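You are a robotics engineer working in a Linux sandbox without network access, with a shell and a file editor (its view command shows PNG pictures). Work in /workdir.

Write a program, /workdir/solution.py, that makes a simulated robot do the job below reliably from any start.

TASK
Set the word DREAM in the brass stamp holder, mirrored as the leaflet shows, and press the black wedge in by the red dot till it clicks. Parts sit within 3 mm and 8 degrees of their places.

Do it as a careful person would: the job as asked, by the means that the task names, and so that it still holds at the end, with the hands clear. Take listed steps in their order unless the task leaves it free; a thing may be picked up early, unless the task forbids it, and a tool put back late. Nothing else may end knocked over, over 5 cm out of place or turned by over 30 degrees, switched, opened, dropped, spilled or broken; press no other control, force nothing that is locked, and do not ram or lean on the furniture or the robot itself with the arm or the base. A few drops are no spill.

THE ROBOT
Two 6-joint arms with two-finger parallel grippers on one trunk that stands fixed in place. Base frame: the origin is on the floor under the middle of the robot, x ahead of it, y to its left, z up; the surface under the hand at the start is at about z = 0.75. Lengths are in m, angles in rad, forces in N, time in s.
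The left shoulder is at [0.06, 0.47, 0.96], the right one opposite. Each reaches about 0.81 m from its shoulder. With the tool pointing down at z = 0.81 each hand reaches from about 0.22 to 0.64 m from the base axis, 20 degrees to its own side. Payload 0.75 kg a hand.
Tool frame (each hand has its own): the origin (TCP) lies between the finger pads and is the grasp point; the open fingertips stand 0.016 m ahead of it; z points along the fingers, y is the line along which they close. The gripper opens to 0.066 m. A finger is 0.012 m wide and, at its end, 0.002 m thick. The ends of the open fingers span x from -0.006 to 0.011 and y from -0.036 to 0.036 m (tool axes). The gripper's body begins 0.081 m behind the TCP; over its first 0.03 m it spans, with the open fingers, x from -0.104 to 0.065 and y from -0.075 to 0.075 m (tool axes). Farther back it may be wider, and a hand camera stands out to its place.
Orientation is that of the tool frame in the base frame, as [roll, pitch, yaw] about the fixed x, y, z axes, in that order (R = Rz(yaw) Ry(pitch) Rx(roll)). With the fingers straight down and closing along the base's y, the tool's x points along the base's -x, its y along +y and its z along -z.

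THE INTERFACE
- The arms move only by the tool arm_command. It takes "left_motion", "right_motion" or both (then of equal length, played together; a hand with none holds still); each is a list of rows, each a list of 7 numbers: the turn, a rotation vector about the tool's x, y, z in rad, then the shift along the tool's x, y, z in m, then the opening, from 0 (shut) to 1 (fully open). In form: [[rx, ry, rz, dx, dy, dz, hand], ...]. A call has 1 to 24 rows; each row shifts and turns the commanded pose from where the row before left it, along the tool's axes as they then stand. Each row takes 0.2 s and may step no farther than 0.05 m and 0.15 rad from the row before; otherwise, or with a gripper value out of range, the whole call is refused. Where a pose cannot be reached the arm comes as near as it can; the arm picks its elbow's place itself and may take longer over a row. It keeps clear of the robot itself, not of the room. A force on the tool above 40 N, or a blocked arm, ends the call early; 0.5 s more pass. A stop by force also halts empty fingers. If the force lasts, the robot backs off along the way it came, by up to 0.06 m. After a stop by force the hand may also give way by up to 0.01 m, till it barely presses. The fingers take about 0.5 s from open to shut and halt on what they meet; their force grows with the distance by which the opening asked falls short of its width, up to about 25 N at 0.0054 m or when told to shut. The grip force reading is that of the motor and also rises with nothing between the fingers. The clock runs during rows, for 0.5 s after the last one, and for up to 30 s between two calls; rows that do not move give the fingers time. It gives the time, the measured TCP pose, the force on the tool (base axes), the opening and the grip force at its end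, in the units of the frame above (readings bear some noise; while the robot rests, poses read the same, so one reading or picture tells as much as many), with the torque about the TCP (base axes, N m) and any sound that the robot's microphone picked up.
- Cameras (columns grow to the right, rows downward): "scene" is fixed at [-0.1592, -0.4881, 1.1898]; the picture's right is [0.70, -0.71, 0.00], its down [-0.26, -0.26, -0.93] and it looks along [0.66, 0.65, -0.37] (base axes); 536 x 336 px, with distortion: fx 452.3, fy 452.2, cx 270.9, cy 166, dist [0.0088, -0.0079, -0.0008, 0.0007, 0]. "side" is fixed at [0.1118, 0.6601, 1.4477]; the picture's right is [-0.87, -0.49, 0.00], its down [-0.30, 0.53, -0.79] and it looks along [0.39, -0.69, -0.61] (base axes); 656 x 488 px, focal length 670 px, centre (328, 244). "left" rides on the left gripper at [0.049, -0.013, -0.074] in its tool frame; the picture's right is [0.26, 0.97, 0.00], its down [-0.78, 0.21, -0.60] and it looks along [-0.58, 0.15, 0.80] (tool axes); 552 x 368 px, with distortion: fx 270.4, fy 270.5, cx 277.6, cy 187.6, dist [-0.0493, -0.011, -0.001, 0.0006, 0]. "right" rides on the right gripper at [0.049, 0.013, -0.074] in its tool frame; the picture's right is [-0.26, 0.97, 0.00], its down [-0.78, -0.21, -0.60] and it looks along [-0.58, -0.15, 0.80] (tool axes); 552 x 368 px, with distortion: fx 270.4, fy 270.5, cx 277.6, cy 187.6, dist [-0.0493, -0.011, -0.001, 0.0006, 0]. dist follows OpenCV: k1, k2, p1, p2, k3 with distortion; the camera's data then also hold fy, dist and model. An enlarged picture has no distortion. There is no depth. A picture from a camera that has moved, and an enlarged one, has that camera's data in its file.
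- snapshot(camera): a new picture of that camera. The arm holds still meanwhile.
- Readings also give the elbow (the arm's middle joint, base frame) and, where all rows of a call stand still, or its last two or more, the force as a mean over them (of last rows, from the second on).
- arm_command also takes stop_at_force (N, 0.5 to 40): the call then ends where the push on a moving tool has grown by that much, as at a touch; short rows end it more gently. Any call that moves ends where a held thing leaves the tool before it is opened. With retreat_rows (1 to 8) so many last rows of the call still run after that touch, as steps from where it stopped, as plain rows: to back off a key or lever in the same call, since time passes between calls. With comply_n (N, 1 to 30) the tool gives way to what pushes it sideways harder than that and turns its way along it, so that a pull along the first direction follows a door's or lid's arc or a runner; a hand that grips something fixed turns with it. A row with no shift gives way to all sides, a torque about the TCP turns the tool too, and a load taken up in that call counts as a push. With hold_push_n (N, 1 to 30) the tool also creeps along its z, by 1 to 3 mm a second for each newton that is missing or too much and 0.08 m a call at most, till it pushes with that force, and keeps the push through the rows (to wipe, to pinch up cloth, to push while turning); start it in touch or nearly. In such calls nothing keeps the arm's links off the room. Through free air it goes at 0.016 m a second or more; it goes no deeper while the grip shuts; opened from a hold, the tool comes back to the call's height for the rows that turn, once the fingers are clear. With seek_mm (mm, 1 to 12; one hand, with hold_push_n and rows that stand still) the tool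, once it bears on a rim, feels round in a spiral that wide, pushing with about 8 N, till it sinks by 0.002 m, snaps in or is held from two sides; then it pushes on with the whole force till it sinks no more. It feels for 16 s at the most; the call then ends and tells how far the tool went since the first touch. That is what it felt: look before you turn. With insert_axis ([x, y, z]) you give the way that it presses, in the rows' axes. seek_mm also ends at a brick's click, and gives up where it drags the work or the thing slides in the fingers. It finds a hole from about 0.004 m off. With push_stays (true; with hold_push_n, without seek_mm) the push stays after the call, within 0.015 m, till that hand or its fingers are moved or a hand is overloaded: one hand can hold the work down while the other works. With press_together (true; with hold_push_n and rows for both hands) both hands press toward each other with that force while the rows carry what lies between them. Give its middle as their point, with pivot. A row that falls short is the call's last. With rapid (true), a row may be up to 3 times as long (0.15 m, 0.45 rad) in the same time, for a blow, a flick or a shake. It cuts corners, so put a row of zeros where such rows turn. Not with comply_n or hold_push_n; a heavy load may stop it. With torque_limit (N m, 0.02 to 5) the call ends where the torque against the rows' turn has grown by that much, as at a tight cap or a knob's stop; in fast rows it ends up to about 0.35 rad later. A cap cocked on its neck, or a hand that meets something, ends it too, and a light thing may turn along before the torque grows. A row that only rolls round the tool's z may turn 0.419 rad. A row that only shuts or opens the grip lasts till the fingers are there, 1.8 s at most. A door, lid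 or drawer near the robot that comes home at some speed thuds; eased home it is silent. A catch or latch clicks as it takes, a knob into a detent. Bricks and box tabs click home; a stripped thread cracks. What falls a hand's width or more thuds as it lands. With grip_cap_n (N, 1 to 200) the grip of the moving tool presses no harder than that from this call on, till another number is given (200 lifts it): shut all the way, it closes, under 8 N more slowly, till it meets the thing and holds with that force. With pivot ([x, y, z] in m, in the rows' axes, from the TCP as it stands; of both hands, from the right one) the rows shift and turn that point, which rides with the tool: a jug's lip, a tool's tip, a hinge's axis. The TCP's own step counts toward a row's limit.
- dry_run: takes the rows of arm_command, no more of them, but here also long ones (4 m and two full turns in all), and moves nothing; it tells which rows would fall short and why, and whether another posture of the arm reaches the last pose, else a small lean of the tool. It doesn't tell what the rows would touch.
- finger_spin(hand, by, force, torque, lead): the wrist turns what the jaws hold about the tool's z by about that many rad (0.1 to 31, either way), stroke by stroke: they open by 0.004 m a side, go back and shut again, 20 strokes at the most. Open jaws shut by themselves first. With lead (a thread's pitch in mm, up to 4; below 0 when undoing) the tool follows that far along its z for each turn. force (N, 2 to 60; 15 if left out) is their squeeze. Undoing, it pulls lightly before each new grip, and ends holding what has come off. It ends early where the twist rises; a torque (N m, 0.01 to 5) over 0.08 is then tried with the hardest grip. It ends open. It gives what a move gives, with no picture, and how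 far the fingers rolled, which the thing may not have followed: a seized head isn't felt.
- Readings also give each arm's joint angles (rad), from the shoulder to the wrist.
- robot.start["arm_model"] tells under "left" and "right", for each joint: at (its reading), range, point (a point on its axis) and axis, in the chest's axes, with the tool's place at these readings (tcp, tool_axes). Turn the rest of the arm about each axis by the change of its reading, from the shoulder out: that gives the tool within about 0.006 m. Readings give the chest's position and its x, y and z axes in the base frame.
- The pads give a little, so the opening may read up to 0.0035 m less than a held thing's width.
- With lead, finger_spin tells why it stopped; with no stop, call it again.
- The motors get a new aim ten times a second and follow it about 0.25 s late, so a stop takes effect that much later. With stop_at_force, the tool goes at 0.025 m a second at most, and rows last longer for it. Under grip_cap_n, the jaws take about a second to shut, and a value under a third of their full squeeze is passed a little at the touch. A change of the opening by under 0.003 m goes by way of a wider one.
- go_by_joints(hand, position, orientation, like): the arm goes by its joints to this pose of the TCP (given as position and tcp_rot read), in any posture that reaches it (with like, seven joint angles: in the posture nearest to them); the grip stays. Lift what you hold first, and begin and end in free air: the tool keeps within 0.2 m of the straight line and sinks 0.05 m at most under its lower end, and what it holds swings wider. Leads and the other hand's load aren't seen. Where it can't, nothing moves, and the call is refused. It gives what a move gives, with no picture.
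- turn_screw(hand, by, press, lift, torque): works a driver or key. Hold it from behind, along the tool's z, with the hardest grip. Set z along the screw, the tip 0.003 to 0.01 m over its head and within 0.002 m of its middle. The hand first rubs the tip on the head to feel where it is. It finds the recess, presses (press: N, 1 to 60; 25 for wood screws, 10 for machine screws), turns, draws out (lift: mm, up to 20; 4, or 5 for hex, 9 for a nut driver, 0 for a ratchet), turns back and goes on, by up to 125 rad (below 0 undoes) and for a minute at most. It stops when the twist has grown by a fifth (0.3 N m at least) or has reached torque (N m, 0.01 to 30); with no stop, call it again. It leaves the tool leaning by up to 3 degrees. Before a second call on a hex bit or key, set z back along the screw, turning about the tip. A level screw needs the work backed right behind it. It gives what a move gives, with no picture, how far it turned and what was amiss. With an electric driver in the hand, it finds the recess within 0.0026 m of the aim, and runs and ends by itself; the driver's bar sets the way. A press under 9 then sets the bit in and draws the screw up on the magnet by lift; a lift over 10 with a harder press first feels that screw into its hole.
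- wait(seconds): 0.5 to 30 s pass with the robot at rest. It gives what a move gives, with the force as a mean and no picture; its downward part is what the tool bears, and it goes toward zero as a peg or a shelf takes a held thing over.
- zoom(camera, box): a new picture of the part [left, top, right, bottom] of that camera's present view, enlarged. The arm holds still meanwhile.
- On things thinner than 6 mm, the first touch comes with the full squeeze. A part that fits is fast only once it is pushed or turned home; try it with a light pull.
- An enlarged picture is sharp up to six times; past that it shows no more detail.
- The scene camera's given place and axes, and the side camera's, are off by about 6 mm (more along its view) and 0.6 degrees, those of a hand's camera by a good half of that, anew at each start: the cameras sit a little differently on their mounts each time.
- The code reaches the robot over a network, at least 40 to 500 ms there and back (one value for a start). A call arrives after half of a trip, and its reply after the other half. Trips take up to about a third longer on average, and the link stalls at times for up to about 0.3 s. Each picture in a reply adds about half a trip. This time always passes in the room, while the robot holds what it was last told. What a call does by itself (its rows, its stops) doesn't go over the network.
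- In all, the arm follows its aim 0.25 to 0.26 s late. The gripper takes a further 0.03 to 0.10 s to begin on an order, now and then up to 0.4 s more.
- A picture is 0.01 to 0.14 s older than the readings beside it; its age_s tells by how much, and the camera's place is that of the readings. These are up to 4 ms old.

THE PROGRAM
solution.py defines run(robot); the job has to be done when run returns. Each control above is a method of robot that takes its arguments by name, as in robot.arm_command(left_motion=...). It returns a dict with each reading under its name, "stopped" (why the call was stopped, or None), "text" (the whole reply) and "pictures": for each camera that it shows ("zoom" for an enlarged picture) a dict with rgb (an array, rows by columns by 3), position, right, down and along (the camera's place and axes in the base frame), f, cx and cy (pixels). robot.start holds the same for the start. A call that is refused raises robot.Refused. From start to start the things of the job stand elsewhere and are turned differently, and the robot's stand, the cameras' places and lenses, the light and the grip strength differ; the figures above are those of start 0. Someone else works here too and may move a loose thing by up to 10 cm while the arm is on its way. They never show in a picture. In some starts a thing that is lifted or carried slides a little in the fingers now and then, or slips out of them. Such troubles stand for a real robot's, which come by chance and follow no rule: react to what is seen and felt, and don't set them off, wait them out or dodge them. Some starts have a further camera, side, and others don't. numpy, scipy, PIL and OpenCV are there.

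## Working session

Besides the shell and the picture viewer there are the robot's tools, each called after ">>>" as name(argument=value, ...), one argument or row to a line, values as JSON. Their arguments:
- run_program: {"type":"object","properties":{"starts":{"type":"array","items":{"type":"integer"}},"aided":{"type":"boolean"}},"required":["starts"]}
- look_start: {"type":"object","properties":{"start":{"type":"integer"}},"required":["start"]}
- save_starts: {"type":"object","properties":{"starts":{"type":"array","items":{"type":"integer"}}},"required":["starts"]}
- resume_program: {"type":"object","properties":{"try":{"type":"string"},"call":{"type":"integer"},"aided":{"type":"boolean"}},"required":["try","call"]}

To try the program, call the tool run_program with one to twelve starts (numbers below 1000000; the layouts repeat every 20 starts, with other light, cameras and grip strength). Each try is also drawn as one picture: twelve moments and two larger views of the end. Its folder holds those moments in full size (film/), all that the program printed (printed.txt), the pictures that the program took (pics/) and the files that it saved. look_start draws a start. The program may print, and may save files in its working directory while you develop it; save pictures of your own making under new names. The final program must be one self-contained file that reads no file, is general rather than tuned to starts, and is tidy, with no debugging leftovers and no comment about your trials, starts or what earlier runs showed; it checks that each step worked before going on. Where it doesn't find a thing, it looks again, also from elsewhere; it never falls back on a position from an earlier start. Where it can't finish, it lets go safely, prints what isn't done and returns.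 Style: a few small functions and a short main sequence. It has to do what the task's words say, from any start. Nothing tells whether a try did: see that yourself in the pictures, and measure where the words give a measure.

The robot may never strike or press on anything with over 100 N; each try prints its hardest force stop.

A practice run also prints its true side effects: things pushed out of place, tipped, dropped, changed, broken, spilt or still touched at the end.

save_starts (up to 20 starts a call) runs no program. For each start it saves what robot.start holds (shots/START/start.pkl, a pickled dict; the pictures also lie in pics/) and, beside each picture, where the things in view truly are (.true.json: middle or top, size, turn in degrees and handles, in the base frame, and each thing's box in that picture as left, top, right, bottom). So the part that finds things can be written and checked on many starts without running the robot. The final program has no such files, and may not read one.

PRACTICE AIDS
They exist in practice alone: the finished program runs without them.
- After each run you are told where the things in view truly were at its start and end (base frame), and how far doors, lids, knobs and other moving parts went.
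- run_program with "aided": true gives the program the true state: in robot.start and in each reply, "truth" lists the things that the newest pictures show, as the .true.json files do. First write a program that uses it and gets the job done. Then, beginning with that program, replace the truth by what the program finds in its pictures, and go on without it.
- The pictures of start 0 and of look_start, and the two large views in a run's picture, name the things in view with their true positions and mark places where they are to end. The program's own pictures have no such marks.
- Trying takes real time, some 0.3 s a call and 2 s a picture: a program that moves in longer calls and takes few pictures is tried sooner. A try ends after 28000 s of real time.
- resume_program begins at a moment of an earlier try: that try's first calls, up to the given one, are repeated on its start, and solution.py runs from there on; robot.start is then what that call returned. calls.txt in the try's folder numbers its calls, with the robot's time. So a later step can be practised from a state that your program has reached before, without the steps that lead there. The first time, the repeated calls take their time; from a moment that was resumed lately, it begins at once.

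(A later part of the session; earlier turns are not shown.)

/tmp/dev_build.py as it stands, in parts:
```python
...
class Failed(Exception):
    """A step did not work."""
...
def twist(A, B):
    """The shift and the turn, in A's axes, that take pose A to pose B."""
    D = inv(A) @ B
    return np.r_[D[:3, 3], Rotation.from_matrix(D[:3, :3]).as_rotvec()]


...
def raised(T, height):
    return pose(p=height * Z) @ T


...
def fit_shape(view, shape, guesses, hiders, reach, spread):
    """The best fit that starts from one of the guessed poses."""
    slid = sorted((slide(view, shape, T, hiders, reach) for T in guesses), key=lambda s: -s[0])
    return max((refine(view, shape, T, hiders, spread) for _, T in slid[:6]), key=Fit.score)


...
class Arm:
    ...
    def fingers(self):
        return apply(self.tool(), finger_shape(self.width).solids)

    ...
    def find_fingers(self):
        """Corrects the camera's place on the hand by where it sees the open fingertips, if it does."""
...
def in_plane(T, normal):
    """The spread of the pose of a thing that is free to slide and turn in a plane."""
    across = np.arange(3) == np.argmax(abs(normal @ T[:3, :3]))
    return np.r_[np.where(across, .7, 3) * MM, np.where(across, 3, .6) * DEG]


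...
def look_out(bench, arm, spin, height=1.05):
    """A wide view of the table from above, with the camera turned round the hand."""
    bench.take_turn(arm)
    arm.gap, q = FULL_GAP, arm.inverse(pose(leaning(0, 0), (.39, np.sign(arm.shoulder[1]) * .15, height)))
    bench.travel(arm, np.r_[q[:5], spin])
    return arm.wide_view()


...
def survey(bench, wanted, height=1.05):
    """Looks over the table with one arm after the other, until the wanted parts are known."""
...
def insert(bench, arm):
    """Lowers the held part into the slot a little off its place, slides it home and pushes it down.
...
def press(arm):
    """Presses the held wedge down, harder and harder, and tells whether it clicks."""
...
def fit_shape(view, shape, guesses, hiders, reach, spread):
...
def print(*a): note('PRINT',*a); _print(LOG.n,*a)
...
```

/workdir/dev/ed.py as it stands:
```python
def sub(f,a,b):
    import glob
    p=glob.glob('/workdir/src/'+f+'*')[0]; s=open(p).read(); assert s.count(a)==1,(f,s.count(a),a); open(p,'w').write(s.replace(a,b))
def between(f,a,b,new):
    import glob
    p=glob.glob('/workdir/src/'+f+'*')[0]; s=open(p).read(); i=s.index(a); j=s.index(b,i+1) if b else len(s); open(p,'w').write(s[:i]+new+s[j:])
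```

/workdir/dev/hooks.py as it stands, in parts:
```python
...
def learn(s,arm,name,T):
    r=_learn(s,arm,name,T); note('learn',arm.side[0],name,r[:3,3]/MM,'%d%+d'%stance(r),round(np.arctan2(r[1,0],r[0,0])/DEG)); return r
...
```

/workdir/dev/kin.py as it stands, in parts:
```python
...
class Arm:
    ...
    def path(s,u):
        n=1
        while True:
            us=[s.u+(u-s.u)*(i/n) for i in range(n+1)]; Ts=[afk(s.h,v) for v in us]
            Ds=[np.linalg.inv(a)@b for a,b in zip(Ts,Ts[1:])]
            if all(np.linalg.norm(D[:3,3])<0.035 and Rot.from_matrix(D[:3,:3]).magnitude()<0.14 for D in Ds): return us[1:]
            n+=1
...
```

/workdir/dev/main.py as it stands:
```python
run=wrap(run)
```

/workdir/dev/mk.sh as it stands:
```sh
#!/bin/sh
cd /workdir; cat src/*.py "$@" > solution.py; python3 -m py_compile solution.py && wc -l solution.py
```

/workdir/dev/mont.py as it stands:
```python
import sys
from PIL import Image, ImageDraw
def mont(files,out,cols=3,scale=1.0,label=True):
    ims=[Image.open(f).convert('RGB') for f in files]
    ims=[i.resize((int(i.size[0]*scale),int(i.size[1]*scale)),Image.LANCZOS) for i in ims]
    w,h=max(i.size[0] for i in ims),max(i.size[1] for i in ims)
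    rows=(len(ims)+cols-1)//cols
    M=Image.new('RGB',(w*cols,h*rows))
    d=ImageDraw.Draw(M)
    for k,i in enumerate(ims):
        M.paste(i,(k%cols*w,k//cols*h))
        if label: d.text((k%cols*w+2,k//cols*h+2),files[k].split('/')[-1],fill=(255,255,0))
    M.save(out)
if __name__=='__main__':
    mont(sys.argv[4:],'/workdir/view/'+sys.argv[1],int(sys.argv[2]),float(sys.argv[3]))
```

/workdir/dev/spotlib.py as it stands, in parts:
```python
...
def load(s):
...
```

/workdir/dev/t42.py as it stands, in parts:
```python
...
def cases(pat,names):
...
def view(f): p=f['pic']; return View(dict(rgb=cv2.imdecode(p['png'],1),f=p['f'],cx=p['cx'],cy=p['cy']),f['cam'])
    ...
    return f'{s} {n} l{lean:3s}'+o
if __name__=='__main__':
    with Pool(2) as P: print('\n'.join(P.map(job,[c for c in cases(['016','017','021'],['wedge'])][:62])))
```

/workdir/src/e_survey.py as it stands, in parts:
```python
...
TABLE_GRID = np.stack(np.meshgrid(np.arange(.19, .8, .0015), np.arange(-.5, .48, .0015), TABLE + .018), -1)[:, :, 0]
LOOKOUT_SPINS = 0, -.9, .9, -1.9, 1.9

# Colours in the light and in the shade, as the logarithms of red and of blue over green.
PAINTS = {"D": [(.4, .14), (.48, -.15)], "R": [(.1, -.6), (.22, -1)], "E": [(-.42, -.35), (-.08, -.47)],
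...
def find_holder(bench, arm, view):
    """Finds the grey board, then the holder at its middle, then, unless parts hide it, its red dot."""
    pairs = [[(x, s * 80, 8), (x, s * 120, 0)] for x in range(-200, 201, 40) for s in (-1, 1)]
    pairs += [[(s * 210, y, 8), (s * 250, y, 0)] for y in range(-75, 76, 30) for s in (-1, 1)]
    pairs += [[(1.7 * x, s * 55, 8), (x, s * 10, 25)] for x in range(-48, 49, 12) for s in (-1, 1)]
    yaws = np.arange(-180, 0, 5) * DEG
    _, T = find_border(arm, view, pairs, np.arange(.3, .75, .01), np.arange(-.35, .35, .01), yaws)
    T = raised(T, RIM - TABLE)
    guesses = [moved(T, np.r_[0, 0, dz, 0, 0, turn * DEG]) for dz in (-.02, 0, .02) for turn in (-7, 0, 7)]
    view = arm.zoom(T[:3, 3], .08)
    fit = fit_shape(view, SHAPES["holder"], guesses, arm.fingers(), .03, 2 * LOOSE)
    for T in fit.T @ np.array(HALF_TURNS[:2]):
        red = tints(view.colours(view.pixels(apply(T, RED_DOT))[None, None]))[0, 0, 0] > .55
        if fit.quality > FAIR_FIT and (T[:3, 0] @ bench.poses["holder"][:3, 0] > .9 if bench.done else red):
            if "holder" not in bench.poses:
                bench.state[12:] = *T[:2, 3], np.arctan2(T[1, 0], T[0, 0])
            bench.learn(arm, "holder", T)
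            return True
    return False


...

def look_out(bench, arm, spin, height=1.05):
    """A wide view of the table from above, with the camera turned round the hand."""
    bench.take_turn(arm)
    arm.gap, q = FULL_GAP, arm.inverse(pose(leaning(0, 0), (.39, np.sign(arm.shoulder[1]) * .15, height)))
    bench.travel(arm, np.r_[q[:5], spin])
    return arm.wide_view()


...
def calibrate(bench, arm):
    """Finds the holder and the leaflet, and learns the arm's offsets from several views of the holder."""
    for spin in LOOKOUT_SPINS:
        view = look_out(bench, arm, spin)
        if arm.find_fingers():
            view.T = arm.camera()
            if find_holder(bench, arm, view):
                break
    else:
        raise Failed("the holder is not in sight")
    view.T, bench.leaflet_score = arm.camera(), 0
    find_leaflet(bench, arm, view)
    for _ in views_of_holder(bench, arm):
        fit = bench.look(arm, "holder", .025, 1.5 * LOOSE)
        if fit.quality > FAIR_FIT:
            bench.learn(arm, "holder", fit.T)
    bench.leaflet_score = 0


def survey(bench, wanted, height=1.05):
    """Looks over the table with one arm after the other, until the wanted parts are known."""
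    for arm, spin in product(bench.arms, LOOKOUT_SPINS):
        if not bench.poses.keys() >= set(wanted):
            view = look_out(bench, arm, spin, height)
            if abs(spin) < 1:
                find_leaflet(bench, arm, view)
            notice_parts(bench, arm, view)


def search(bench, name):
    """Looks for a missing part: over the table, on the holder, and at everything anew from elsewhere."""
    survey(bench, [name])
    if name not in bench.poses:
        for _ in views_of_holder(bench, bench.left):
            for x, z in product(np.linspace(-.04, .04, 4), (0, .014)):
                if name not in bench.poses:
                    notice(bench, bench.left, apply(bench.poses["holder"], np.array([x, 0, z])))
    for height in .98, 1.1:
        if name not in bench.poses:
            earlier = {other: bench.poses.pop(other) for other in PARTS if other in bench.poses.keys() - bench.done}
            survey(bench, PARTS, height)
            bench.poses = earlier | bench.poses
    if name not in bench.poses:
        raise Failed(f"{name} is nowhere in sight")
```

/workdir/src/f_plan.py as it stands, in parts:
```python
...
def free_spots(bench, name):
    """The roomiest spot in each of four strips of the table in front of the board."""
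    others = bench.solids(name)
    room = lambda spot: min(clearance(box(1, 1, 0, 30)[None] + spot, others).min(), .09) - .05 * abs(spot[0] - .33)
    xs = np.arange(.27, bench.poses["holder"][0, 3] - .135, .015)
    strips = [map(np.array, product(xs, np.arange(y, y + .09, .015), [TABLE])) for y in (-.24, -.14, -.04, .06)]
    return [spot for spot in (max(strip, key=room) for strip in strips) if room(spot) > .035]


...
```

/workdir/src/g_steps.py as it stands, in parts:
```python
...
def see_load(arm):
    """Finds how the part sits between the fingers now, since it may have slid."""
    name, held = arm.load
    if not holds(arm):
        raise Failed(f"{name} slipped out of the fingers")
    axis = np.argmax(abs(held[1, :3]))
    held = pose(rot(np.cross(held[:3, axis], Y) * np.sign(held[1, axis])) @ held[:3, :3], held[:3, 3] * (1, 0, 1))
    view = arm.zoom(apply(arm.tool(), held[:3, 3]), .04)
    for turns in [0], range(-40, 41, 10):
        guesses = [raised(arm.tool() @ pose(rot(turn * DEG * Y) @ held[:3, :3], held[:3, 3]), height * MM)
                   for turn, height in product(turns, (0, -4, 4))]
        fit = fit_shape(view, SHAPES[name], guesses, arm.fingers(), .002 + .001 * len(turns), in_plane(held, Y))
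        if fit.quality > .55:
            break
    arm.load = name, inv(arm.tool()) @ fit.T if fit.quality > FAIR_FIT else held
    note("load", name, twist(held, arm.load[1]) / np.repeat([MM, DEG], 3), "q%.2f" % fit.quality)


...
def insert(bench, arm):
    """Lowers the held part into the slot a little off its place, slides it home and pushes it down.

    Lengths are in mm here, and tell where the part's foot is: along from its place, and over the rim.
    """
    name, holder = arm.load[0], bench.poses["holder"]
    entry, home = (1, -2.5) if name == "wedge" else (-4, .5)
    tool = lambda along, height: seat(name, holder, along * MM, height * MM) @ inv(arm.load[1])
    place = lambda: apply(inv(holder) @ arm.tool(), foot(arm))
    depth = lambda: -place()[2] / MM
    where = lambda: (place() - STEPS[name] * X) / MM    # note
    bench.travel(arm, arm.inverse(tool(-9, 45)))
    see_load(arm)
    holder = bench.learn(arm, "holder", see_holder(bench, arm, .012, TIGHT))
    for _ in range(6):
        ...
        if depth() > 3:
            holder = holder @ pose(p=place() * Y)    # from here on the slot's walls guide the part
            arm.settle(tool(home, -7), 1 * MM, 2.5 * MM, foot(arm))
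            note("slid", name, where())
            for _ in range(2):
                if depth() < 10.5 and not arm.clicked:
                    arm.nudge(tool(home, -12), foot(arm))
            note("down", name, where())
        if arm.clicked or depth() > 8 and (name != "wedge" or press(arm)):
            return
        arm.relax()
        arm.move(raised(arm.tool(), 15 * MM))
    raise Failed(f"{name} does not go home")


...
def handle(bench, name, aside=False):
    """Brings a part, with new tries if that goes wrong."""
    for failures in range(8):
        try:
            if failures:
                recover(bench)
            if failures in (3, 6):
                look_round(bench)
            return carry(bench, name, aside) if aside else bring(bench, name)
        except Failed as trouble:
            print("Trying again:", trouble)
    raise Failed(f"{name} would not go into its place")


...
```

```bash
cd /workdir && cat > dev/loads.sh <<'E'
for r in "$@"; do grep -E "move |load " $r/trace.txt | tr -d '[]' | awk -v R=$(basename $r) '{ if ($2=="move") {l=$10; g=$12} else { d=sqrt($4*$4+$5*$5+$6*$6); a=sqrt($7*$7+$8*$8+$9*$9); if (d>1.8 || a>2.5) printf "%s %s %s %s%s d(%.0f %.0f %.0f) r(%.0f %.0f %.0f) %s\n", substr(R,10), $1,$3,l,(g=="seat"?"":">"),$4,$5,$6,$7,$8,$9,$10 } }'; done | paste - - 
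E
sh dev/loads.sh runs/016_* runs/017_* runs/021_*
```

```text
10 156 E l30 d(-1 -0 -4) r(-0 3 0) q0.82	10 193 A l35 d(-1 -0 0) r(-0 3 -0) q0.87
10 338 wedge l-40 d(-1 -0 -2) r(-0 6 -0) q0.80	16 97 D l40> d(-2 0 1) r(0 8 -1) q0.73
16 256 A l35 d(-1 -0 0) r(-0 3 0) q0.89	3 139 R l40> d(-0 -0 0) r(6 0 -0) q0.68
3 266 A l35 d(-1 -0 -0) r(-0 3 -0) q0.89	6 102 R l35> d(1 1 0) r(1 -3 0) q0.84
6 194 A l-40> d(0 1 -2) r(0 0 -0) q0.82	6 213 A l35 d(-1 -0 0) r(-0 3 0) q0.90
6 252 M l40 d(-1 -0 -1) r(0 4 -0) q0.82	20 161 A l35 d(-1 -0 0) r(-0 4 0) q0.88
20 192 M l35 d(-1 -0 0) r(-0 3 0) q0.90	20 266 wedge l25 d(1 0 -8) r(0 -2 0) q0.69
21 326 M l45 d(-2 -0 -4) r(0 2 0) q0.80	21 380 wedge l15 d(-0 1 2) r(0 -2 -0) q0.74
21 384 wedge l15 d(2 -0 -1) r(0 -6 -0) q0.82	22 188 E l20 d(-0 -0 -2) r(-1 1 -0) q0.80
22 303 A l20 d(1 -0 0) r(-0 -3 0) q0.90	24 237 M l35 d(-1 -0 0) r(-0 3 0) q0.90
27 240 M l-30> d(-0 -2 1) r(-1 0 -0) q0.71	27 303 wedge l15 d(-0 1 2) r(0 -1 -0) q0.82
28 289 M l35 d(-0 -0 -0) r(-0 3 -0) q0.91	29 65 D l40> d(-0 2 -4) r(4 -0 -0) q0.80
31 62 D l30 d(-1 -0 0) r(-0 3 -0) q0.82	31 151 E l0> d(-0 0 -2) r(-0 0 -0) q0.75
31 306 wedge l35 d(-1 -0 -0) r(-0 5 0) q0.89	32 239 M l35 d(1 -0 1) r(-0 -4 -0) q0.91
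33 62 D l35 d(-1 -0 -2) r(-0 5 -0) q0.84	33 263 wedge l35 d(2 -0 0) r(-0 -7 0) q0.80
33 400 wedge l35 d(1 0 -0) r(0 -6 0) q0.85	33 528 wedge l35 d(2 -0 -0) r(0 -7 -0) q0.86
34 59 D l30 d(-0 -0 0) r(-0 3 0) q0.81	34 160 E l0> d(-0 0 -2) r(-0 0 -0) q0.78
34 204 E l35 d(-1 -0 -1) r(-0 3 -0) q0.86	34 268 A l35 d(-1 -0 -2) r(-0 3 0) q0.86
34 401 wedge l45 d(1 1 2) r(-0 0 -0) q0.70	34 439 wedge l45 d(-0 0 -2) r(0 -0 -0) q0.67
35 103 R l20 d(1 -0 -3) r(-0 -0 -0) q0.82	35 162 E l30 d(-2 -0 -2) r(-0 3 0) q0.81
35 330 M l25 d(0 -0 -3) r(-0 -1 -0) q0.83	35 377 wedge l35 d(-2 -1 -2) r(0 6 0) q0.88
38 60 D l15 d(-0 -0 -3) r(0 0 -0) q0.78	38 113 R l-10> d(-5 -0 0) r(-0 -6 -0) q0.72
38 175 R l40> d(1 0 -0) r(0 5 -0) q0.71	38 196 R l15 d(-1 -0 -4) r(0 2 -0) q0.73
39 312 wedge l25 d(-1 -1 -3) r(-0 2 2) q0.68	39 346 wedge l25 d(0 0 3) r(0 -2 0) q0.74
```

```bash
cd /workdir && ls shots | head -30; ls shots/103 shots/103/pics 2>/dev/null; python3 -c "
import json,glob
f=sorted(glob.glob('shots/*/pics/*.true.json'))[0]; print(f); print(json.dumps(json.load(open(f)))[:2500])"; ls start0 start0/pics; cat runs/021_start31/printed.txt | tail -5; ls runs/021_start31
```

```text
0
1
10
11
12
13
14
15
16
17
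18
19
2
3
4
5
6
7
8
9
shots/0/pics/000_left.true.json
{"time_s": 0.0, "things": [{"name": "pink letter block", "centre": [0.344, 0.025, 0.765], "size": [0.016, 0.02, 0.03], "yaw": -82.0, "tilt": 0, "foot_top_z": [0.75, 0.78], "box": [209, 72, 224, 93]}, {"name": "yellow letter block", "centre": [0.545, 0.279, 0.765], "size": [0.016, 0.02, 0.03], "yaw": 24.0, "tilt": 0, "foot_top_z": [0.75, 0.78], "box": [330, 211, 344, 228]}, {"name": "green letter block", "centre": [0.363, 0.096, 0.765], "size": [0.016, 0.02, 0.03], "yaw": -74.0, "tilt": 0, "foot_top_z": [0.75, 0.78], "box": [258, 98, 271, 119]}, {"name": "blue letter block", "centre": [0.349, -0.106, 0.765], "size": [0.016, 0.02, 0.03], "yaw": -71.0, "tilt": 0, "foot_top_z": [0.75, 0.78], "box": [109, 54, 134, 75]}, {"name": "purple letter block", "centre": [0.484, -0.105, 0.773], "size": [0.016, 0.02, 0.03], "yaw": -45.0, "tilt": 0, "foot_top_z": [0.758, 0.788]}, {"name": "locking wedge", "centre": [0.415, -0.032, 0.771], "size": [0.011, 0.028, 0.027], "yaw": -61.0, "tilt": 0, "foot_top_z": [0.758, 0.785]}, {"name": "orange letter block", "centre": [0.46, 0.115, 0.773], "size": [0.016, 0.02, 0.03], "yaw": -90.0, "tilt": 0, "foot_top_z": [0.758, 0.788], "box": [256, 158, 269, 179]}, {"name": "red letter block", "centre": [0.545, -0.195, 0.773], "size": [0.016, 0.02, 0.03], "yaw": -90.0, "tilt": 0, "foot_top_z": [0.758, 0.788]}, {"name": "brass stamp holder", "centre": [0.505, -0.01, 0.77], "size": [0.112, 0.039, 0.024], "yaw": -90.0, "tilt": 0, "foot_top_z": [0.758, 0.782], "box": [166, 161, 220, 193]}, {"name": "lettering board", "centre": [0.505, -0.01, 0.757], "size": [0.46, 0.2, 0.015], "yaw": -90.0, "tilt": 0, "foot_top_z": [0.75, 0.765], "box": [35, 77, 333, 233]}, {"name": "teal letter block", "centre": [0.545,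 0.175, 0.773], "size": [0.016, 0.02, 0.03], "yaw": 90.0, "tilt": 0, "foot_top_z": [0.758, 0.788], "box": [280, 203, 291, 222]}]}
start0:
pics

start0/pics:
000_left.json
000_left.png
000_right.json
000_right.png
000_scene.json
000_scene.png
000_side.json
000_side.png
328 SOUND ['heard: snap']
332 calls 332 cpu 77
calls.txt
dbg
film
film.png
log.pkl
pics
printed.txt
solution.py
trace.txt
```

View /workdir/start0/pics/000_right.png

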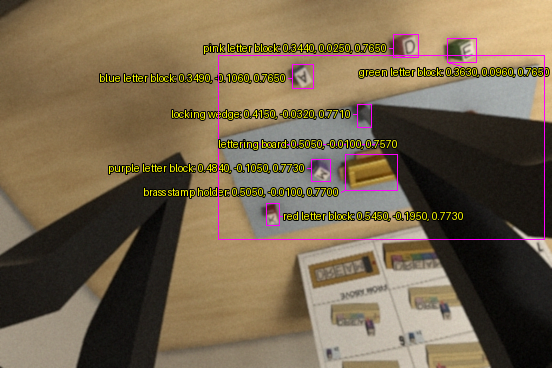

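```bash
cd /workdir && cat > dev/t43.py <<'E'
from t42 import *
def job(c):
    s,n,name,lean,f,T0,fresh=c; v=view(f); o=[]
    for sd in (3,1,.6):
        fit=fit_shape(v,SHAPES[name],[raised(T0,h*MM) for h in (0,-4,4)],f['hiders'],.003,np.minimum(f['spread'],np.repeat([1,sd*DEG],3)))
        o.append((np.abs(twist(T0,fit.T)[3:]).max()/DEG,fit.quality))
    return o
if __name__=='__main__':
    C=[c for c in cases(['016','017','021'],PARTS) if c[-1] or c[2]=='wedge']
    with Pool(2) as P: R=np.array(P.map(job,C))
    for nm in ('wedge','letters'):
        k=np.array([(c[2]=='wedge')==(nm=='wedge') for c in C]); print(nm,k.sum())
        for j in range(3): print('  rot pct50/90/100',np.percentile(R[k,j,0],(50,90,100)),'q pct 0/10/50',np.percentile(R[k,j,1],(0,10,50))*100)
    for c,r in zip(C,R):
        if r[1,0]>2 or r[2,1]<.58: print(c[:4],r.ravel()*np.tile([1,100],3))
E
cd dev && python3 t43.py
```

```text
wedge 65
  rot pct50/90/100 [1.4 6.9 7.3] q pct 0/10/50 [59.  68.4 78.8]
  rot pct50/90/100 [0.4 1.5 2.4] q pct 0/10/50 [59.  64.  73.8]
  rot pct50/90/100 [0.3 1.1 2. ] q pct 0/10/50 [53.9 63.9 71.8]
letters 135
  rot pct50/90/100 [0.5 3.  8. ] q pct 0/10/50 [59.6 72.1 81. ]
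  rot pct50/90/100 [0.4 0.8 2.2] q pct 0/10/50 [59.5 72.  80.6]
  rot pct50/90/100 [0.3 0.7 1.7] q pct 0/10/50 [59.6 71.8 80.4]
('17', 284, 'wedge', '-40') [ 2.4 77.9  2.2 76.3  0.7 69.7]
('21', 326, 'M', '45') [ 2.4 79.6  2.2 78.9  1.7 76.1]
('33', 346, 'wedge', '35') [ 6.9 78.8  2.4 68.7  0.5 63.9]
('33', 361, 'wedge', '35') [ 6.9 75.1  2.4 64.   0.7 53.9]
('33', 376, 'wedge', '35') [ 7.  86.2  2.4 78.5  2.  71.3]
('38', 196, 'R', '15') [ 2.3 73.2  2.1 72.7  0.3 69.7]
```

```bash
cd /workdir && python3 - <<'E'
import sys; sys.path.insert(0,'dev')
from ed import *
sub('g','''    for turns in [0], range(-40, 41, 10):
''','''    for turns, widest in ([0], TIGHT), (range(-40, 41, 10), LOOSE):
''')
sub('g','''        fit = fit_shape(view, SHAPES[name], guesses, arm.fingers(), .002 + .001 * len(turns), in_plane(held, Y))
''','''        spread = np.minimum(in_plane(held, Y), widest)
        fit = fit_shape(view, SHAPES[name], guesses, arm.fingers(), .002 + .001 * len(turns), spread)
''')
sub('g','(1, -2.5) if name == "wedge"','(1, -1) if name == "wedge"')
sub('g','''        if arm.clicked or depth() > 8 and (name != "wedge" or press(arm)):
            return
''','''        if arm.clicked or depth() > 8:
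            if name == "wedge" and not press(arm):
                raise Failed("the wedge does not click")
            return
''')
E
awk '$1>=78 && $1<=182' runs/021_start38/trace.txt | grep -v leaflet | cut -c1-90; echo; awk '$1>=119 && $1<=170' runs/021_start39/trace.txt | grep -v leaflet| cut -c1-90
```

```text
79 fit holder q0.70 s171
80 fit D q0.81 s165
80 sits D [ 1.6 -0.8 -1.6 -0.2 -0.5  0.1] q0.81
80 move R right c3.6 at [ 0.613 -0.248] h-13 l10 -> [ 0.33 -0.24]
83 identify R 33.5 q0.71 True [ 617.1 -249.7  762.8]
83 learn r R [ 615.9 -250.3  760.4] 0-1 5
85 identify A -24.2 q0.28 True [ 646.1 -201.4  755.9]
86 identify A 16.8 q0.56 True [ 586.2 -287.5  767.2]
86 PRINT Trying again: R lies otherwise than it did
88 move R right c3.6 at [ 0.616 -0.25 ] h166 l-10 -> [ 0.29 -0.14]
91 identify R 71.4 q0.71 True [ 616.9 -249.6  760.6]
91 learn r R [ 616.2 -249.7  759.5] 0+1 142
93 identify A 5.1 q0.44 True [ 644.8 -195.2  762.5]
94 identify A -27.2 q0.28 True [ 582.3 -279.8  764.9]
94 PRINT Trying again: R lies otherwise than it did
96 move R right c2.9 at [ 0.616 -0.25 ] h166 l-10 -> [ 0.29 -0.14]
98 identify R 74.6 q0.70 True [ 616.1 -249.4  759.8]
98 learn r R [ 615.7 -249.2  759.1] 0+1 117
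100 identify A 12.6 q0.48 True [ 643.8 -195.2  763.1]
101 identify A -23.1 q0.30 True [ 579.9 -275.1  772.3]
104 fit R q0.58 s65
107 fit R q0.50 s39
109 held R [ 0.7 -0.3  0.2 -0.8  7.1  9.8]
113 fit R q0.72 s56
113 load R [-4.6 -0.2  0.3 -0.4 -6.4 -0.2] q0.72
120 move R right c1.1 at [ 0.286 -0.139] h-20 l-45 -> seat
123 identify R 142.5 q0.77 True [ 282.8 -136.4  760. ]
123 learn r R [ 283.5 -136.4  759. ] 0-1 164
124 PRINT Trying again: R lies otherwise than it did
136 fit holder q0.61 s193
136 learn l holder [501.8 -69.5 780.3] 2+1 -91
138 fit holder q0.62 s201
138 learn l holder [502.5 -68.4 781. ] 2+1 -91
141 fit holder q0.72 s265
141 learn l holder [500.5 -67.5 781.7] 2+1 -90
145 fit holder q0.71 s228
145 learn l holder [501.3 -68.5 782.8] 2+1 -91
152 fit holder q0.65 s252
152 learn r holder [501.8 -68.2 777. ] 2+1 -91
154 fit holder q0.64 s233
154 learn r holder [502.7 -68.9 778.1] 2+1 -91
157 fit holder q0.71 s230
157 learn r holder [502.4 -68.  780.5] 2+1 -91
161 fit holder q0.72 s271
161 learn r holder [501.9 -70.  780.5] 2+1 -91
161 move R right c1.7 at [ 0.283 -0.135] h161 l40 -> [ 0.29 -0.14]
164 identify R 110.6 q0.76 True [ 286.1 -136.   761.3]
164 learn r R [ 286.7 -135.4  760.4] 0-1 -62
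167 fit R q0.63 s88
170 fit R q0.62 s83
170 held R [ -0.4  -0.8   0.8 -11.1  -7.1 -30.5]
175 fit R q0.71 s79
175 load R [ 1.3  0.4 -0.5  0.4  4.7 -0.2] q0.71
182 move R right c0.1 at [ 0.286 -0.139] h-40 l15 -> seat

120 fit holder q0.66 s208
121 fit R q0.71 s114
121 sits R [-0.6 -0.3  0.5 -0.4  0.2  0.5] q0.71
121 move E right c2.6 at [ 0.368 -0.177] h-160 l0 -> [ 0.33 -0.24]
123 identify E 52.6 q0.55 True [ 368.5 -175.5  762.7]
125 identify E 59.7 q0.60 True [ 368.6 -175.6  762.7]
125 learn r E [ 369.  -175.   762.2] 1+1 -71
126 identify wedge -37.2 q0.20 True [ 409.3 -272.7  764.7]
126 PRINT Trying again: E is no longer where it was
128 move E right c2.6 at [ 0.369 -0.175] h-161 l0 -> [ 0.33 -0.24]
130 identify E 59.8 q0.58 True [ 368.7 -175.3  762.1]
130 learn r E [ 369.3 -174.5  761.7] 1+1 -71
132 identify wedge -19.9 q0.23 True [ 410.7 -270.2  761.4]
136 fit E q0.02 s-90
136 PRINT Trying again: E is not between the fingers
144 identify wedge -392.8 q0.55 False [ 325.7 -137.   763.5]
147 identify E 52.4 q0.64 True [ 314.8 -136.1  758.7]
147 learn r E [ 314.6 -136.1  758.8] 1+1 -70
147 move E right c2.6 at [ 0.315 -0.136] h-160 l-0 -> [ 0.33 -0.24]
149 identify E 66.0 q0.60 True [ 316.3 -138.   761.7]
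149 learn r E [ 316.7 -136.9  761.5] 1+1 -70
151 identify A -28.2 q0.23 True [ 402.5 -262.6  766.5]
153 fit E q0.61 s90
155 fit E q0.64 s102
155 held E [ 0.8 -1.7  0.1 -8.4 -9.7 10.9]
159 fit E q0.66 s80
159 load E [-0.2  0.4 -0.1  0.4 -0.4 -0. ] q0.66
167 move E right c1.6 at [ 0.331 -0.239] h90 l40 -> [ 0.27 -0.04]
170 identify E 63.3 q0.63 True [ 333.  -242.4  760.3]
170 learn r E [ 333.7 -241.9  760.5] 1+1 0
```

```bash
cd /workdir && python3 dev/mont.py m.png 3 0.8 runs/021_start38/dbg/{083,091,098,107,113,123}.jpg runs/021_start39/dbg/{123,130,149}.jpg
```

```text
(no output)
```

View /workdir/view/m.png

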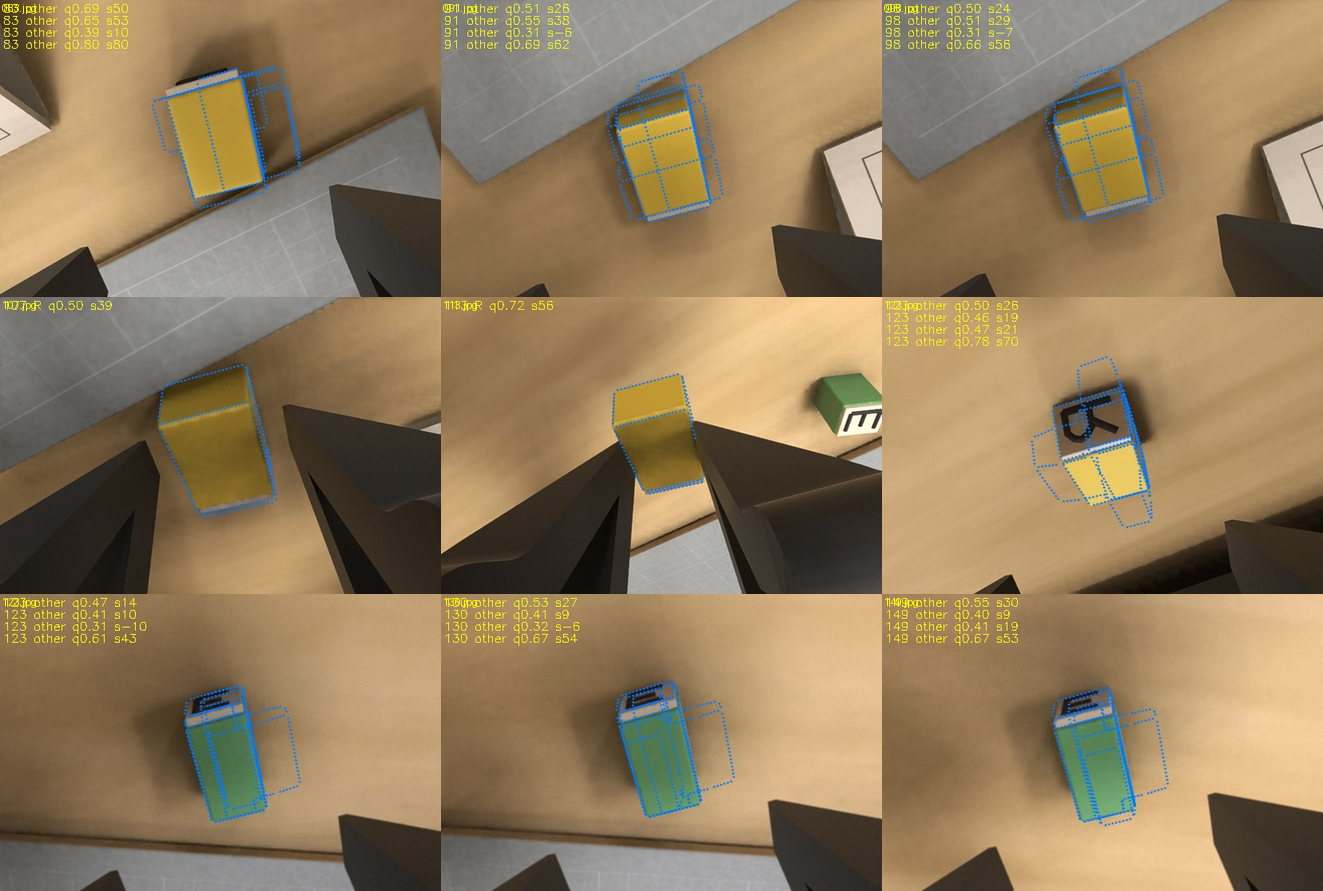

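```bash
cd /workdir && python3 - <<'E'
import sys; sys.path.insert(0,'dev')
from ed import *
sub('g','for failures in range(8):','for failures in range(12):')
sub('g','if failures in (3, 6):','if failures in (4, 8):')
sub('e','''            bench.learn(arm, "holder", T)
            return True
    return False
''','''            bench.learn(arm, "holder", T)
            return "holder" in bench.poses
    return False
''')
sub('e','''    for spin in LOOKOUT_SPINS:
        view = look_out(bench, arm, spin)
        if arm.find_fingers():''','''    for height, spin in product(LOOKOUT_HEIGHTS, LOOKOUT_SPINS):
        view = look_out(bench, arm, spin, height)
        if arm.find_fingers():''')
sub('e','LOOKOUT_SPINS = 0, -.9, .9, -1.9, 1.9\n','LOOKOUT_SPINS = 0, -.9, .9, -1.9, 1.9\nLOOKOUT_HEIGHTS = 1.05, .98, 1.1\n')
sub('e','def look_out(bench, arm, spin, height=1.05):','def look_out(bench, arm, spin, height):')
sub('e','def survey(bench, wanted, height=1.05):','def survey(bench, wanted, height=LOOKOUT_HEIGHTS[0]):')
sub('e','    for height in .98, 1.1:','    for height in LOOKOUT_HEIGHTS[1:]:')
sub('f','xs = np.arange(.27, bench.poses["holder"][0, 3] - .135, .015)','xs = np.arange(.27, max(bench.poses["holder"][0, 3] - .135, .28), .015)')
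E
dev/mk.sh dev/hooks.py dev/main.py; rm -rf /tmp/src_021; cp -r src /tmp/src_021
```

```text
1271 solution.py
```

>>> run_program(
  starts=[33,40,41,42,43,44,45,46,47,48],
)

```text
start 33: the program ran to its end; ended at 598 s after 304 calls; force stops 0; side effects: none; picture: runs/024_start33/film.png
truly, at the start (base frame, m): pink letter block middle [0.601, -0.144, 0.773], turned -139.0 degrees; yellow letter block middle [0.542, -0.207, 0.773], turned -64.0 degrees; green letter block middle [0.427, -0.194, 0.773], turned 128.0 degrees; blue letter block middle [0.364, -0.178, 0.765], turned -152.0 degrees; purple letter block middle [0.349, 0.11, 0.765], turned 175.0 degrees; locking wedge middle [0.418, -0.02, 0.771], turned 61.0 degrees; orange letter block middle [0.46, 0.065, 0.773], turned -90.0 degrees; red letter block middle [0.545, -0.245, 0.773], turned -90.0 degrees; teal letter block middle [0.545, 0.125, 0.773], turned 90.0 degrees; brass stamp holder middle [0.505, -0.06, 0.77], turned -90.0 degrees; lettering board middle [0.505, -0.06, 0.757], turned -90.0 degrees
truly, at the end (base frame, m): pink letter block middle [0.506, -0.099, 0.785], turned -90.0 degrees; yellow letter block middle [0.506, -0.082, 0.785], turned -90.0 degrees; green letter block middle [0.506, -0.066, 0.785], turned -90.0 degrees; blue letter block middle [0.506, -0.05, 0.785], turned -90.0 degrees; purple letter block middle [0.506, -0.034, 0.785], turned -90.0 degrees; locking wedge middle [0.505, -0.019, 0.784], turned 91.0 degrees; red letter block middle [0.545, -0.245, 0.773], turned -90.0 degrees; slotted stand middle [0.505, 0.68, 0.76], turned -90.0 degrees; teal letter block middle [0.545, 0.125, 0.773], turned 90.0 degrees; orange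 letter block middle [0.46, 0.065, 0.773], turned -90.0 degrees
92 Trying again: R is not between the fingers
300 SOUND ['heard: snap']
304 calls 304 cpu 76

start 40: the program ran to its end; ended at 475 s after 280 calls; force stops 0; side effects: none; picture: runs/024_start40/film.png
truly, at the start (base frame, m): pink letter block middle [0.344, 0.025, 0.765], turned -82.0 degrees; yellow letter block middle [0.544, 0.279, 0.765], turned 24.0 degrees; green letter block middle [0.363, 0.097, 0.765], turned -74.0 degrees; blue letter block middle [0.349, -0.105, 0.765], turned -71.0 degrees; purple letter block middle [0.484, -0.105, 0.773], turned -45.0 degrees; locking wedge middle [0.415, -0.032, 0.771], turned -61.0 degrees; brass stamp holder middle [0.505, -0.01, 0.77], turned -90.0 degrees; red letter block middle [0.545, -0.195, 0.773], turned -90.0 degrees; lettering board middle [0.505, -0.01, 0.757], turned -90.0 degrees; orange letter block middle [0.46, 0.115, 0.773], turned -90.0 degrees; teal letter block middle [0.545, 0.175, 0.773], turned 90.0 degrees
truly, at the end (base frame, m): pink letter block middle [0.505, -0.049, 0.785], turned -90.0 degrees; yellow letter block middle [0.506, -0.033, 0.785], turned -90.0 degrees; green letter block middle [0.506, -0.017, 0.785], turned -90.0 degrees; blue letter block middle [0.506, -0.001, 0.785], turned -91.0 degrees; purple letter block middle [0.505, 0.016, 0.785], turned -89.0 degrees; locking wedge middle [0.506, 0.031, 0.784], turned -89.0 degrees; red letter block middle [0.545, -0.195, 0.773], turned -90.0 degrees; orange letter block middle [0.46, 0.115, 0.773], turned -90.0 degrees; teal letter block middle [0.545, 0.175, 0.773], turned 90.0 degrees
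276 SOUND ['heard: snap']
280 calls 280 cpu 52

start 41: the program ran to its end; ended at 638 s after 333 calls; force stops 0; side effects: none; picture: runs/024_start41/film.png
truly, at the start (base frame, m): pink letter block middle [0.452, -0.026, 0.773], turned 125.0 degrees; yellow letter block middle [0.562, 0.153, 0.765], turned -168.0 degrees; green letter block middle [0.437, -0.276, 0.773], turned -156.0 degrees; blue letter block middle [0.44, -0.134, 0.773], turned -35.0 degrees; purple letter block middle [0.539, 0.01, 0.773], turned -175.0 degrees; locking wedge middle [0.327, -0.206, 0.763], turned -148.0 degrees; slotted stand middle [0.505, 0.63, 0.76], turned -90.0 degrees; red letter block middle [0.545, -0.295, 0.773], turned -90.0 degrees; brass stamp holder middle [0.505, -0.11, 0.77], turned -90.0 degrees; lettering board middle [0.505, -0.11, 0.757], turned -90.0 degrees; stamp leaflet middle [0.74, -0.174, 0.883], turned -85.0 degrees; orange letter block middle [0.46, 0.015, 0.773], turned -90.0 degrees
truly, at the end (base frame, m): pink letter block middle [0.506, -0.148, 0.785], turned -90.0 degrees; yellow letter block middle [0.506, -0.132, 0.785], turned -90.0 degrees; green letter block middle [0.506, -0.116, 0.785], turned -90.0 degrees; blue letter block middle [0.505, -0.1, 0.785], turned -89.0 degrees; purple letter block middle [0.505, -0.084, 0.785], turned -89.0 degrees; locking wedge middle [0.505, -0.068, 0.784], turned 91.0 degrees; red letter block middle [0.545, -0.295, 0.773], turned -90.0 degrees; slotted stand middle [0.505, 0.63, 0.76], turned -90.0 degrees; brass stamp holder middle [0.505, -0.109, 0.77], turned -90.0 degrees; lettering board middle [0.505, -0.11, 0.757], turned -90.0 degrees
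224 Trying again: A is not between the fingers
327 SOUND ['heard: snap']
333 calls 333 cpu 83

start 42: the program ran to its end; ended at 676 s after 346 calls; force stops 0; side effects: none; picture: runs/024_start42/film.png
truly, at the start (base frame, m): pink letter block middle [0.559, 0.086, 0.773], turned 36.0 degrees; yellow letter block middle [0.5, 0.168, 0.773], turned -90.0 degrees; green letter block middle [0.468, -0.344, 0.765], turned 13.0 degrees; blue letter block middle [0.316, 0.206, 0.765], turned 6.0 degrees; purple letter block middle [0.418, 0.085, 0.773], turned 130.0 degrees; locking wedge middle [0.41, 0.025, 0.771], turned -23.0 degrees; orange letter block middle [0.46, 0.065, 0.773], turned -90.0 degrees; brass stamp holder middle [0.505, -0.06, 0.77], turned -90.0 degrees; teal letter block middle [0.545, 0.125, 0.773], turned 90.0 degrees; lettering board middle [0.505, -0.06, 0.757], turned -90.0 degrees; red letter block middle [0.545, -0.245, 0.773], turned -90.0 degrees
truly, at the end (base frame, m): pink letter block middle [0.505, -0.099, 0.785], turned -90.0 degrees; yellow letter block middle [0.505, -0.083, 0.785], turned -90.0 degrees; green letter block middle [0.506, -0.067, 0.785], turned -90.0 degrees; blue letter block middle [0.505, -0.051, 0.785], turned -90.0 degrees; purple letter block middle [0.505, -0.035, 0.785], turned -90.0 degrees; locking wedge middle [0.505, -0.019, 0.784], turned -90.0 degrees; red letter block middle [0.545, -0.245, 0.773], turned -90.0 degrees; slotted stand middle [0.505, 0.68, 0.76], turned -90.0 degrees; teal letter block middle [0.545, 0.125, 0.773], turned 90.0 degrees; orange letter block middle [0.46, 0.065, 0.773], turned -90.0 degrees
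342 SOUND ['heard: snap']
346 calls 346 cpu 87

start 43: the program ran to its end; ended at 681 s after 346 calls; force stops 0; side effects: none; picture: runs/024_start43/film.png
truly, at the start (base frame, m): pink letter block middle [0.367, -0.182, 0.765], turned 64.0 degrees; yellow letter block middle [0.378, 0.061, 0.76], turned -100.0 degrees; green letter block middle [0.502, -0.26, 0.765], turned -96.0 degrees; blue letter block middle [0.636, 0.113, 0.765], turned 120.0 degrees; purple letter block middle [0.41, -0.124, 0.773], turned -124.0 degrees; locking wedge middle [0.322, -0.058, 0.763], turned -142.0 degrees; orange letter block middle [0.46, 0.115, 0.773], turned -90.0 degrees; brass stamp holder middle [0.505, -0.01, 0.77], turned -90.0 degrees; lettering board middle [0.505, -0.01, 0.757], turned -90.0 degrees; teal letter block middle [0.545, 0.175, 0.773], turned 90.0 degrees; red letter block middle [0.545, -0.195, 0.773], turned -90.0 degrees; stamp leaflet middle [0.785, 0.011, 0.883], turned -86.0 degrees
truly, at the end (base frame, m): pink letter block middle [0.505, -0.048, 0.785], turned -90.0 degrees; yellow letter block middle [0.505, -0.032, 0.785], turned -90.0 degrees; green letter block middle [0.505, -0.016, 0.785], turned -90.0 degrees; blue letter block middle [0.505, 0.0, 0.785], turned -90.0 degrees; purple letter block middle [0.505, 0.016, 0.785], turned -90.0 degrees; locking wedge middle [0.505, 0.031, 0.784], turned -90.0 degrees; red letter block middle [0.545, -0.195, 0.773], turned -90.0 degrees; orange letter block middle [0.46, 0.115, 0.773], turned -90.0 degrees; teal letter block middle [0.545, 0.175, 0.773], turned 90.0 degrees
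342 SOUND ['heard: snap']
346 calls 346 cpu 100

start 44: the program ran to its end; ended at 636 s after 340 calls; force stops 0; side effects: none; picture: runs/024_start44/film.png
truly, at the start (base frame, m): pink letter block middle [0.354, -0.089, 0.765], turned 165.0 degrees; yellow letter block middle [0.597, 0.171, 0.773], turned -135.0 degrees; green letter block middle [0.369, 0.059, 0.765], turned -153.0 degrees; blue letter block middle [0.418, -0.126, 0.773], turned 37.0 degrees; purple letter block middle [0.523, -0.299, 0.765], turned -82.0 degrees; locking wedge middle [0.438, 0.068, 0.771], turned 124.0 degrees; orange letter block middle [0.46, 0.115, 0.773], turned -90.0 degrees; brass stamp holder middle [0.505, -0.01, 0.77], turned -90.0 degrees; lettering board middle [0.505, -0.01, 0.757], turned -90.0 degrees; teal letter block middle [0.545, 0.175, 0.773], turned 90.0 degrees; red letter block middle [0.545, -0.195, 0.773], turned -90.0 degrees; stamp leaflet middle [0.745, 0.046, 0.883], turned -87.0 degrees
truly, at the end (base frame, m): pink letter block middle [0.505, -0.049, 0.785], turned -89.0 degrees; yellow letter block middle [0.505, -0.033, 0.785], turned -89.0 degrees; green letter block middle [0.505, -0.017, 0.785], turned -89.0 degrees; blue letter block middle [0.505, -0.001, 0.785], turned -89.0 degrees; purple letter block middle [0.504, 0.016, 0.785], turned -89.0 degrees; locking wedge middle [0.504, 0.031, 0.784], turned 90.0 degrees; red letter block middle [0.545, -0.195, 0.773], turned -90.0 degrees; orange letter block middle [0.46, 0.115, 0.773], turned -90.0 degrees; teal letter block middle [0.545, 0.175, 0.773], turned 90.0 degrees
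104 Trying again: R is no longer where it was
336 SOUND ['heard: snap']
340 calls 340 cpu 82

start 45: the program ran to its end; ended at 544 s after 324 calls; force stops 0; side effects: none; picture: runs/024_start45/film.png
truly, at the start (base frame, m): pink letter block middle [0.417, -0.293, 0.765], turned -37.0 degrees; yellow letter block middle [0.467, -0.106, 0.773], turned 66.0 degrees; green letter block middle [0.412, 0.024, 0.773], turned -104.0 degrees; blue letter block middle [0.576, -0.022, 0.773], turned -61.0 degrees; purple letter block middle [0.432, -0.017, 0.773], turned -174.0 degrees; locking wedge middle [0.356, -0.064, 0.763], turned 94.0 degrees; orange letter block middle [0.46, 0.115, 0.773], turned -90.0 degrees; brass stamp holder middle [0.505, -0.01, 0.77], turned -90.0 degrees; red letter block middle [0.545, -0.195, 0.773], turned -90.0 degrees; lettering board middle [0.505, -0.01, 0.757], turned -90.0 degrees; teal letter block middle [0.545, 0.175, 0.773], turned 90.0 degrees; stamp leaflet middle [0.742, 0.103, 0.883], turned -91.0 degrees
truly, at the end (base frame, m): pink letter block middle [0.505, -0.048, 0.785], turned -90.0 degrees; yellow letter block middle [0.506, -0.032, 0.785], turned -90.0 degrees; green letter block middle [0.505, -0.016, 0.785], turned -90.0 degrees; blue letter block middle [0.506, 0.0, 0.785], turned -90.0 degrees; purple letter block middle [0.505, 0.016, 0.785], turned -90.0 degrees; locking wedge middle [0.505, 0.032, 0.784], turned 90.0 degrees; red letter block middle [0.545, -0.195, 0.773], turned -90.0 degrees; orange letter block middle [0.46, 0.115, 0.773], turned -90.0 degrees; teal letter block middle [0.545, 0.175, 0.773], turned 90.0 degrees
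55 Trying again: D is not between the fingers
127 Trying again: R is no longer where it was
320 SOUND ['heard: snap']
324 calls 324 cpu 79

start 46: the program ran to its end; ended at 636 s after 336 calls; force stops 0; side effects: none; picture: runs/024_start46/film.png
truly, at the start (base frame, m): pink letter block middle [0.396, -0.011, 0.765], turned -137.0 degrees; yellow letter block middle [0.678, -0.212, 0.765], turned 66.0 degrees; green letter block middle [0.418, 0.074, 0.765], turned -93.0 degrees; blue letter block middle [0.43, -0.085, 0.76], turned -81.0 degrees; purple letter block middle [0.55, -0.17, 0.773], turned -167.0 degrees; locking wedge middle [0.473, -0.15, 0.771], turned -71.0 degrees; brass stamp holder middle [0.555, -0.06, 0.77], turned -90.0 degrees; orange letter block middle [0.51, 0.065, 0.773], turned -90.0 degrees; lettering board middle [0.555, -0.06, 0.757], turned -90.0 degrees; red letter block middle [0.595, -0.245, 0.773], turned -90.0 degrees; teal letter block middle [0.595, 0.125, 0.773], turned 90.0 degrees
truly, at the end (base frame, m): pink letter block middle [0.555, -0.099, 0.785], turned -89.0 degrees; yellow letter block middle [0.555, -0.083, 0.785], turned -89.0 degrees; green letter block middle [0.555, -0.067, 0.785], turned -89.0 degrees; blue letter block middle [0.555, -0.051, 0.785], turned -89.0 degrees; purple letter block middle [0.555, -0.035, 0.785], turned -89.0 degrees; locking wedge middle [0.554, -0.019, 0.784], turned -89.0 degrees; red letter block middle [0.595, -0.245, 0.773], turned -90.0 degrees
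317 SOUND ['heard: snap']
318 SOUND ['heard: pop']
319 Trying again: the wedge came loose again
332 SOUND ['heard: snap']
336 calls 336 cpu 80

start 47: the program ran to its end; ended at 570 s after 304 calls; force stops 0; side effects: none; picture: runs/024_start47/film.png
truly, at the start (base frame, m): pink letter block middle [0.437, -0.08, 0.773], turned -94.0 degrees; yellow letter block middle [0.526, -0.198, 0.773], turned -26.0 degrees; green letter block middle [0.601, -0.253, 0.773], turned -48.0 degrees; blue letter block middle [0.39, 0.069, 0.765], turned -134.0 degrees; purple letter block middle [0.538, 0.016, 0.773], turned 65.0 degrees; locking wedge middle [0.329, -0.186, 0.763], turned 66.0 degrees; orange letter block middle [0.46, 0.015, 0.773], turned -90.0 degrees; teal letter block middle [0.545, 0.075, 0.773], turned 90.0 degrees; brass stamp holder middle [0.505, -0.11, 0.77], turned -90.0 degrees; lettering board middle [0.505, -0.11, 0.757], turned -90.0 degrees; red letter block middle [0.545, -0.295, 0.773], turned -90.0 degrees
truly, at the end (base frame, m): pink letter block middle [0.504, -0.149, 0.785], turned -90.0 degrees; yellow letter block middle [0.504, -0.133, 0.785], turned -90.0 degrees; green letter block middle [0.504, -0.117, 0.785], turned -90.0 degrees; blue letter block middle [0.505, -0.101, 0.785], turned -90.0 degrees; purple letter block middle [0.504, -0.085, 0.785], turned -90.0 degrees; locking wedge middle [0.505, -0.069, 0.784], turned -89.0 degrees; red letter block middle [0.545, -0.295, 0.773], turned -90.0 degrees; slotted stand middle [0.505, 0.63, 0.76], turned -90.0 degrees; brass stamp holder middle [0.505, -0.11, 0.77], turned -90.0 degrees; lettering board middle [0.505, -0.11, 0.757],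 turned -90.0 degrees
300 SOUND ['heard: snap']
304 calls 304 cpu 68

start 48: the program ran to its end; ended at 669 s after 340 calls; force stops 0; side effects: none; picture: runs/024_start48/film.png
truly, at the start (base frame, m): pink letter block middle [0.429, -0.141, 0.773], turned 150.0 degrees; yellow letter block middle [0.545, -0.11, 0.773], turned 68.0 degrees; green letter block middle [0.5, -0.121, 0.773], turned -3.0 degrees; blue letter block middle [0.434, 0.078, 0.773], turned 141.0 degrees; purple letter block middle [0.443, -0.232, 0.773], turned -25.0 degrees; locking wedge middle [0.342, -0.021, 0.763], turned 5.0 degrees; orange letter block middle [0.46, 0.115, 0.773], turned -90.0 degrees; brass stamp holder middle [0.505, -0.01, 0.77], turned -90.0 degrees; lettering board middle [0.505, -0.01, 0.757], turned -90.0 degrees; teal letter block middle [0.545, 0.175, 0.773], turned 90.0 degrees; red letter block middle [0.545, -0.195, 0.773], turned -90.0 degrees; stamp leaflet middle [0.762, 0.103, 0.883], turned -98.0 degrees
truly, at the end (base frame, m): pink letter block middle [0.506, -0.048, 0.785], turned -90.0 degrees; yellow letter block middle [0.506, -0.032, 0.785], turned -90.0 degrees; green letter block middle [0.505, -0.016, 0.785], turned -90.0 degrees; blue letter block middle [0.505, 0.0, 0.785], turned -90.0 degrees; purple letter block middle [0.504, 0.016, 0.785], turned -89.0 degrees; locking wedge middle [0.505, 0.031, 0.784], turned -90.0 degrees; red letter block middle [0.545, -0.195, 0.773], turned -90.0 degrees; orange letter block middle [0.46, 0.115, 0.773], turned -90.0 degrees; teal letter block middle [0.545, 0.175, 0.773], turned 90.0 degrees
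336 SOUND ['heard: snap']
340 calls 340 cpu 79
```

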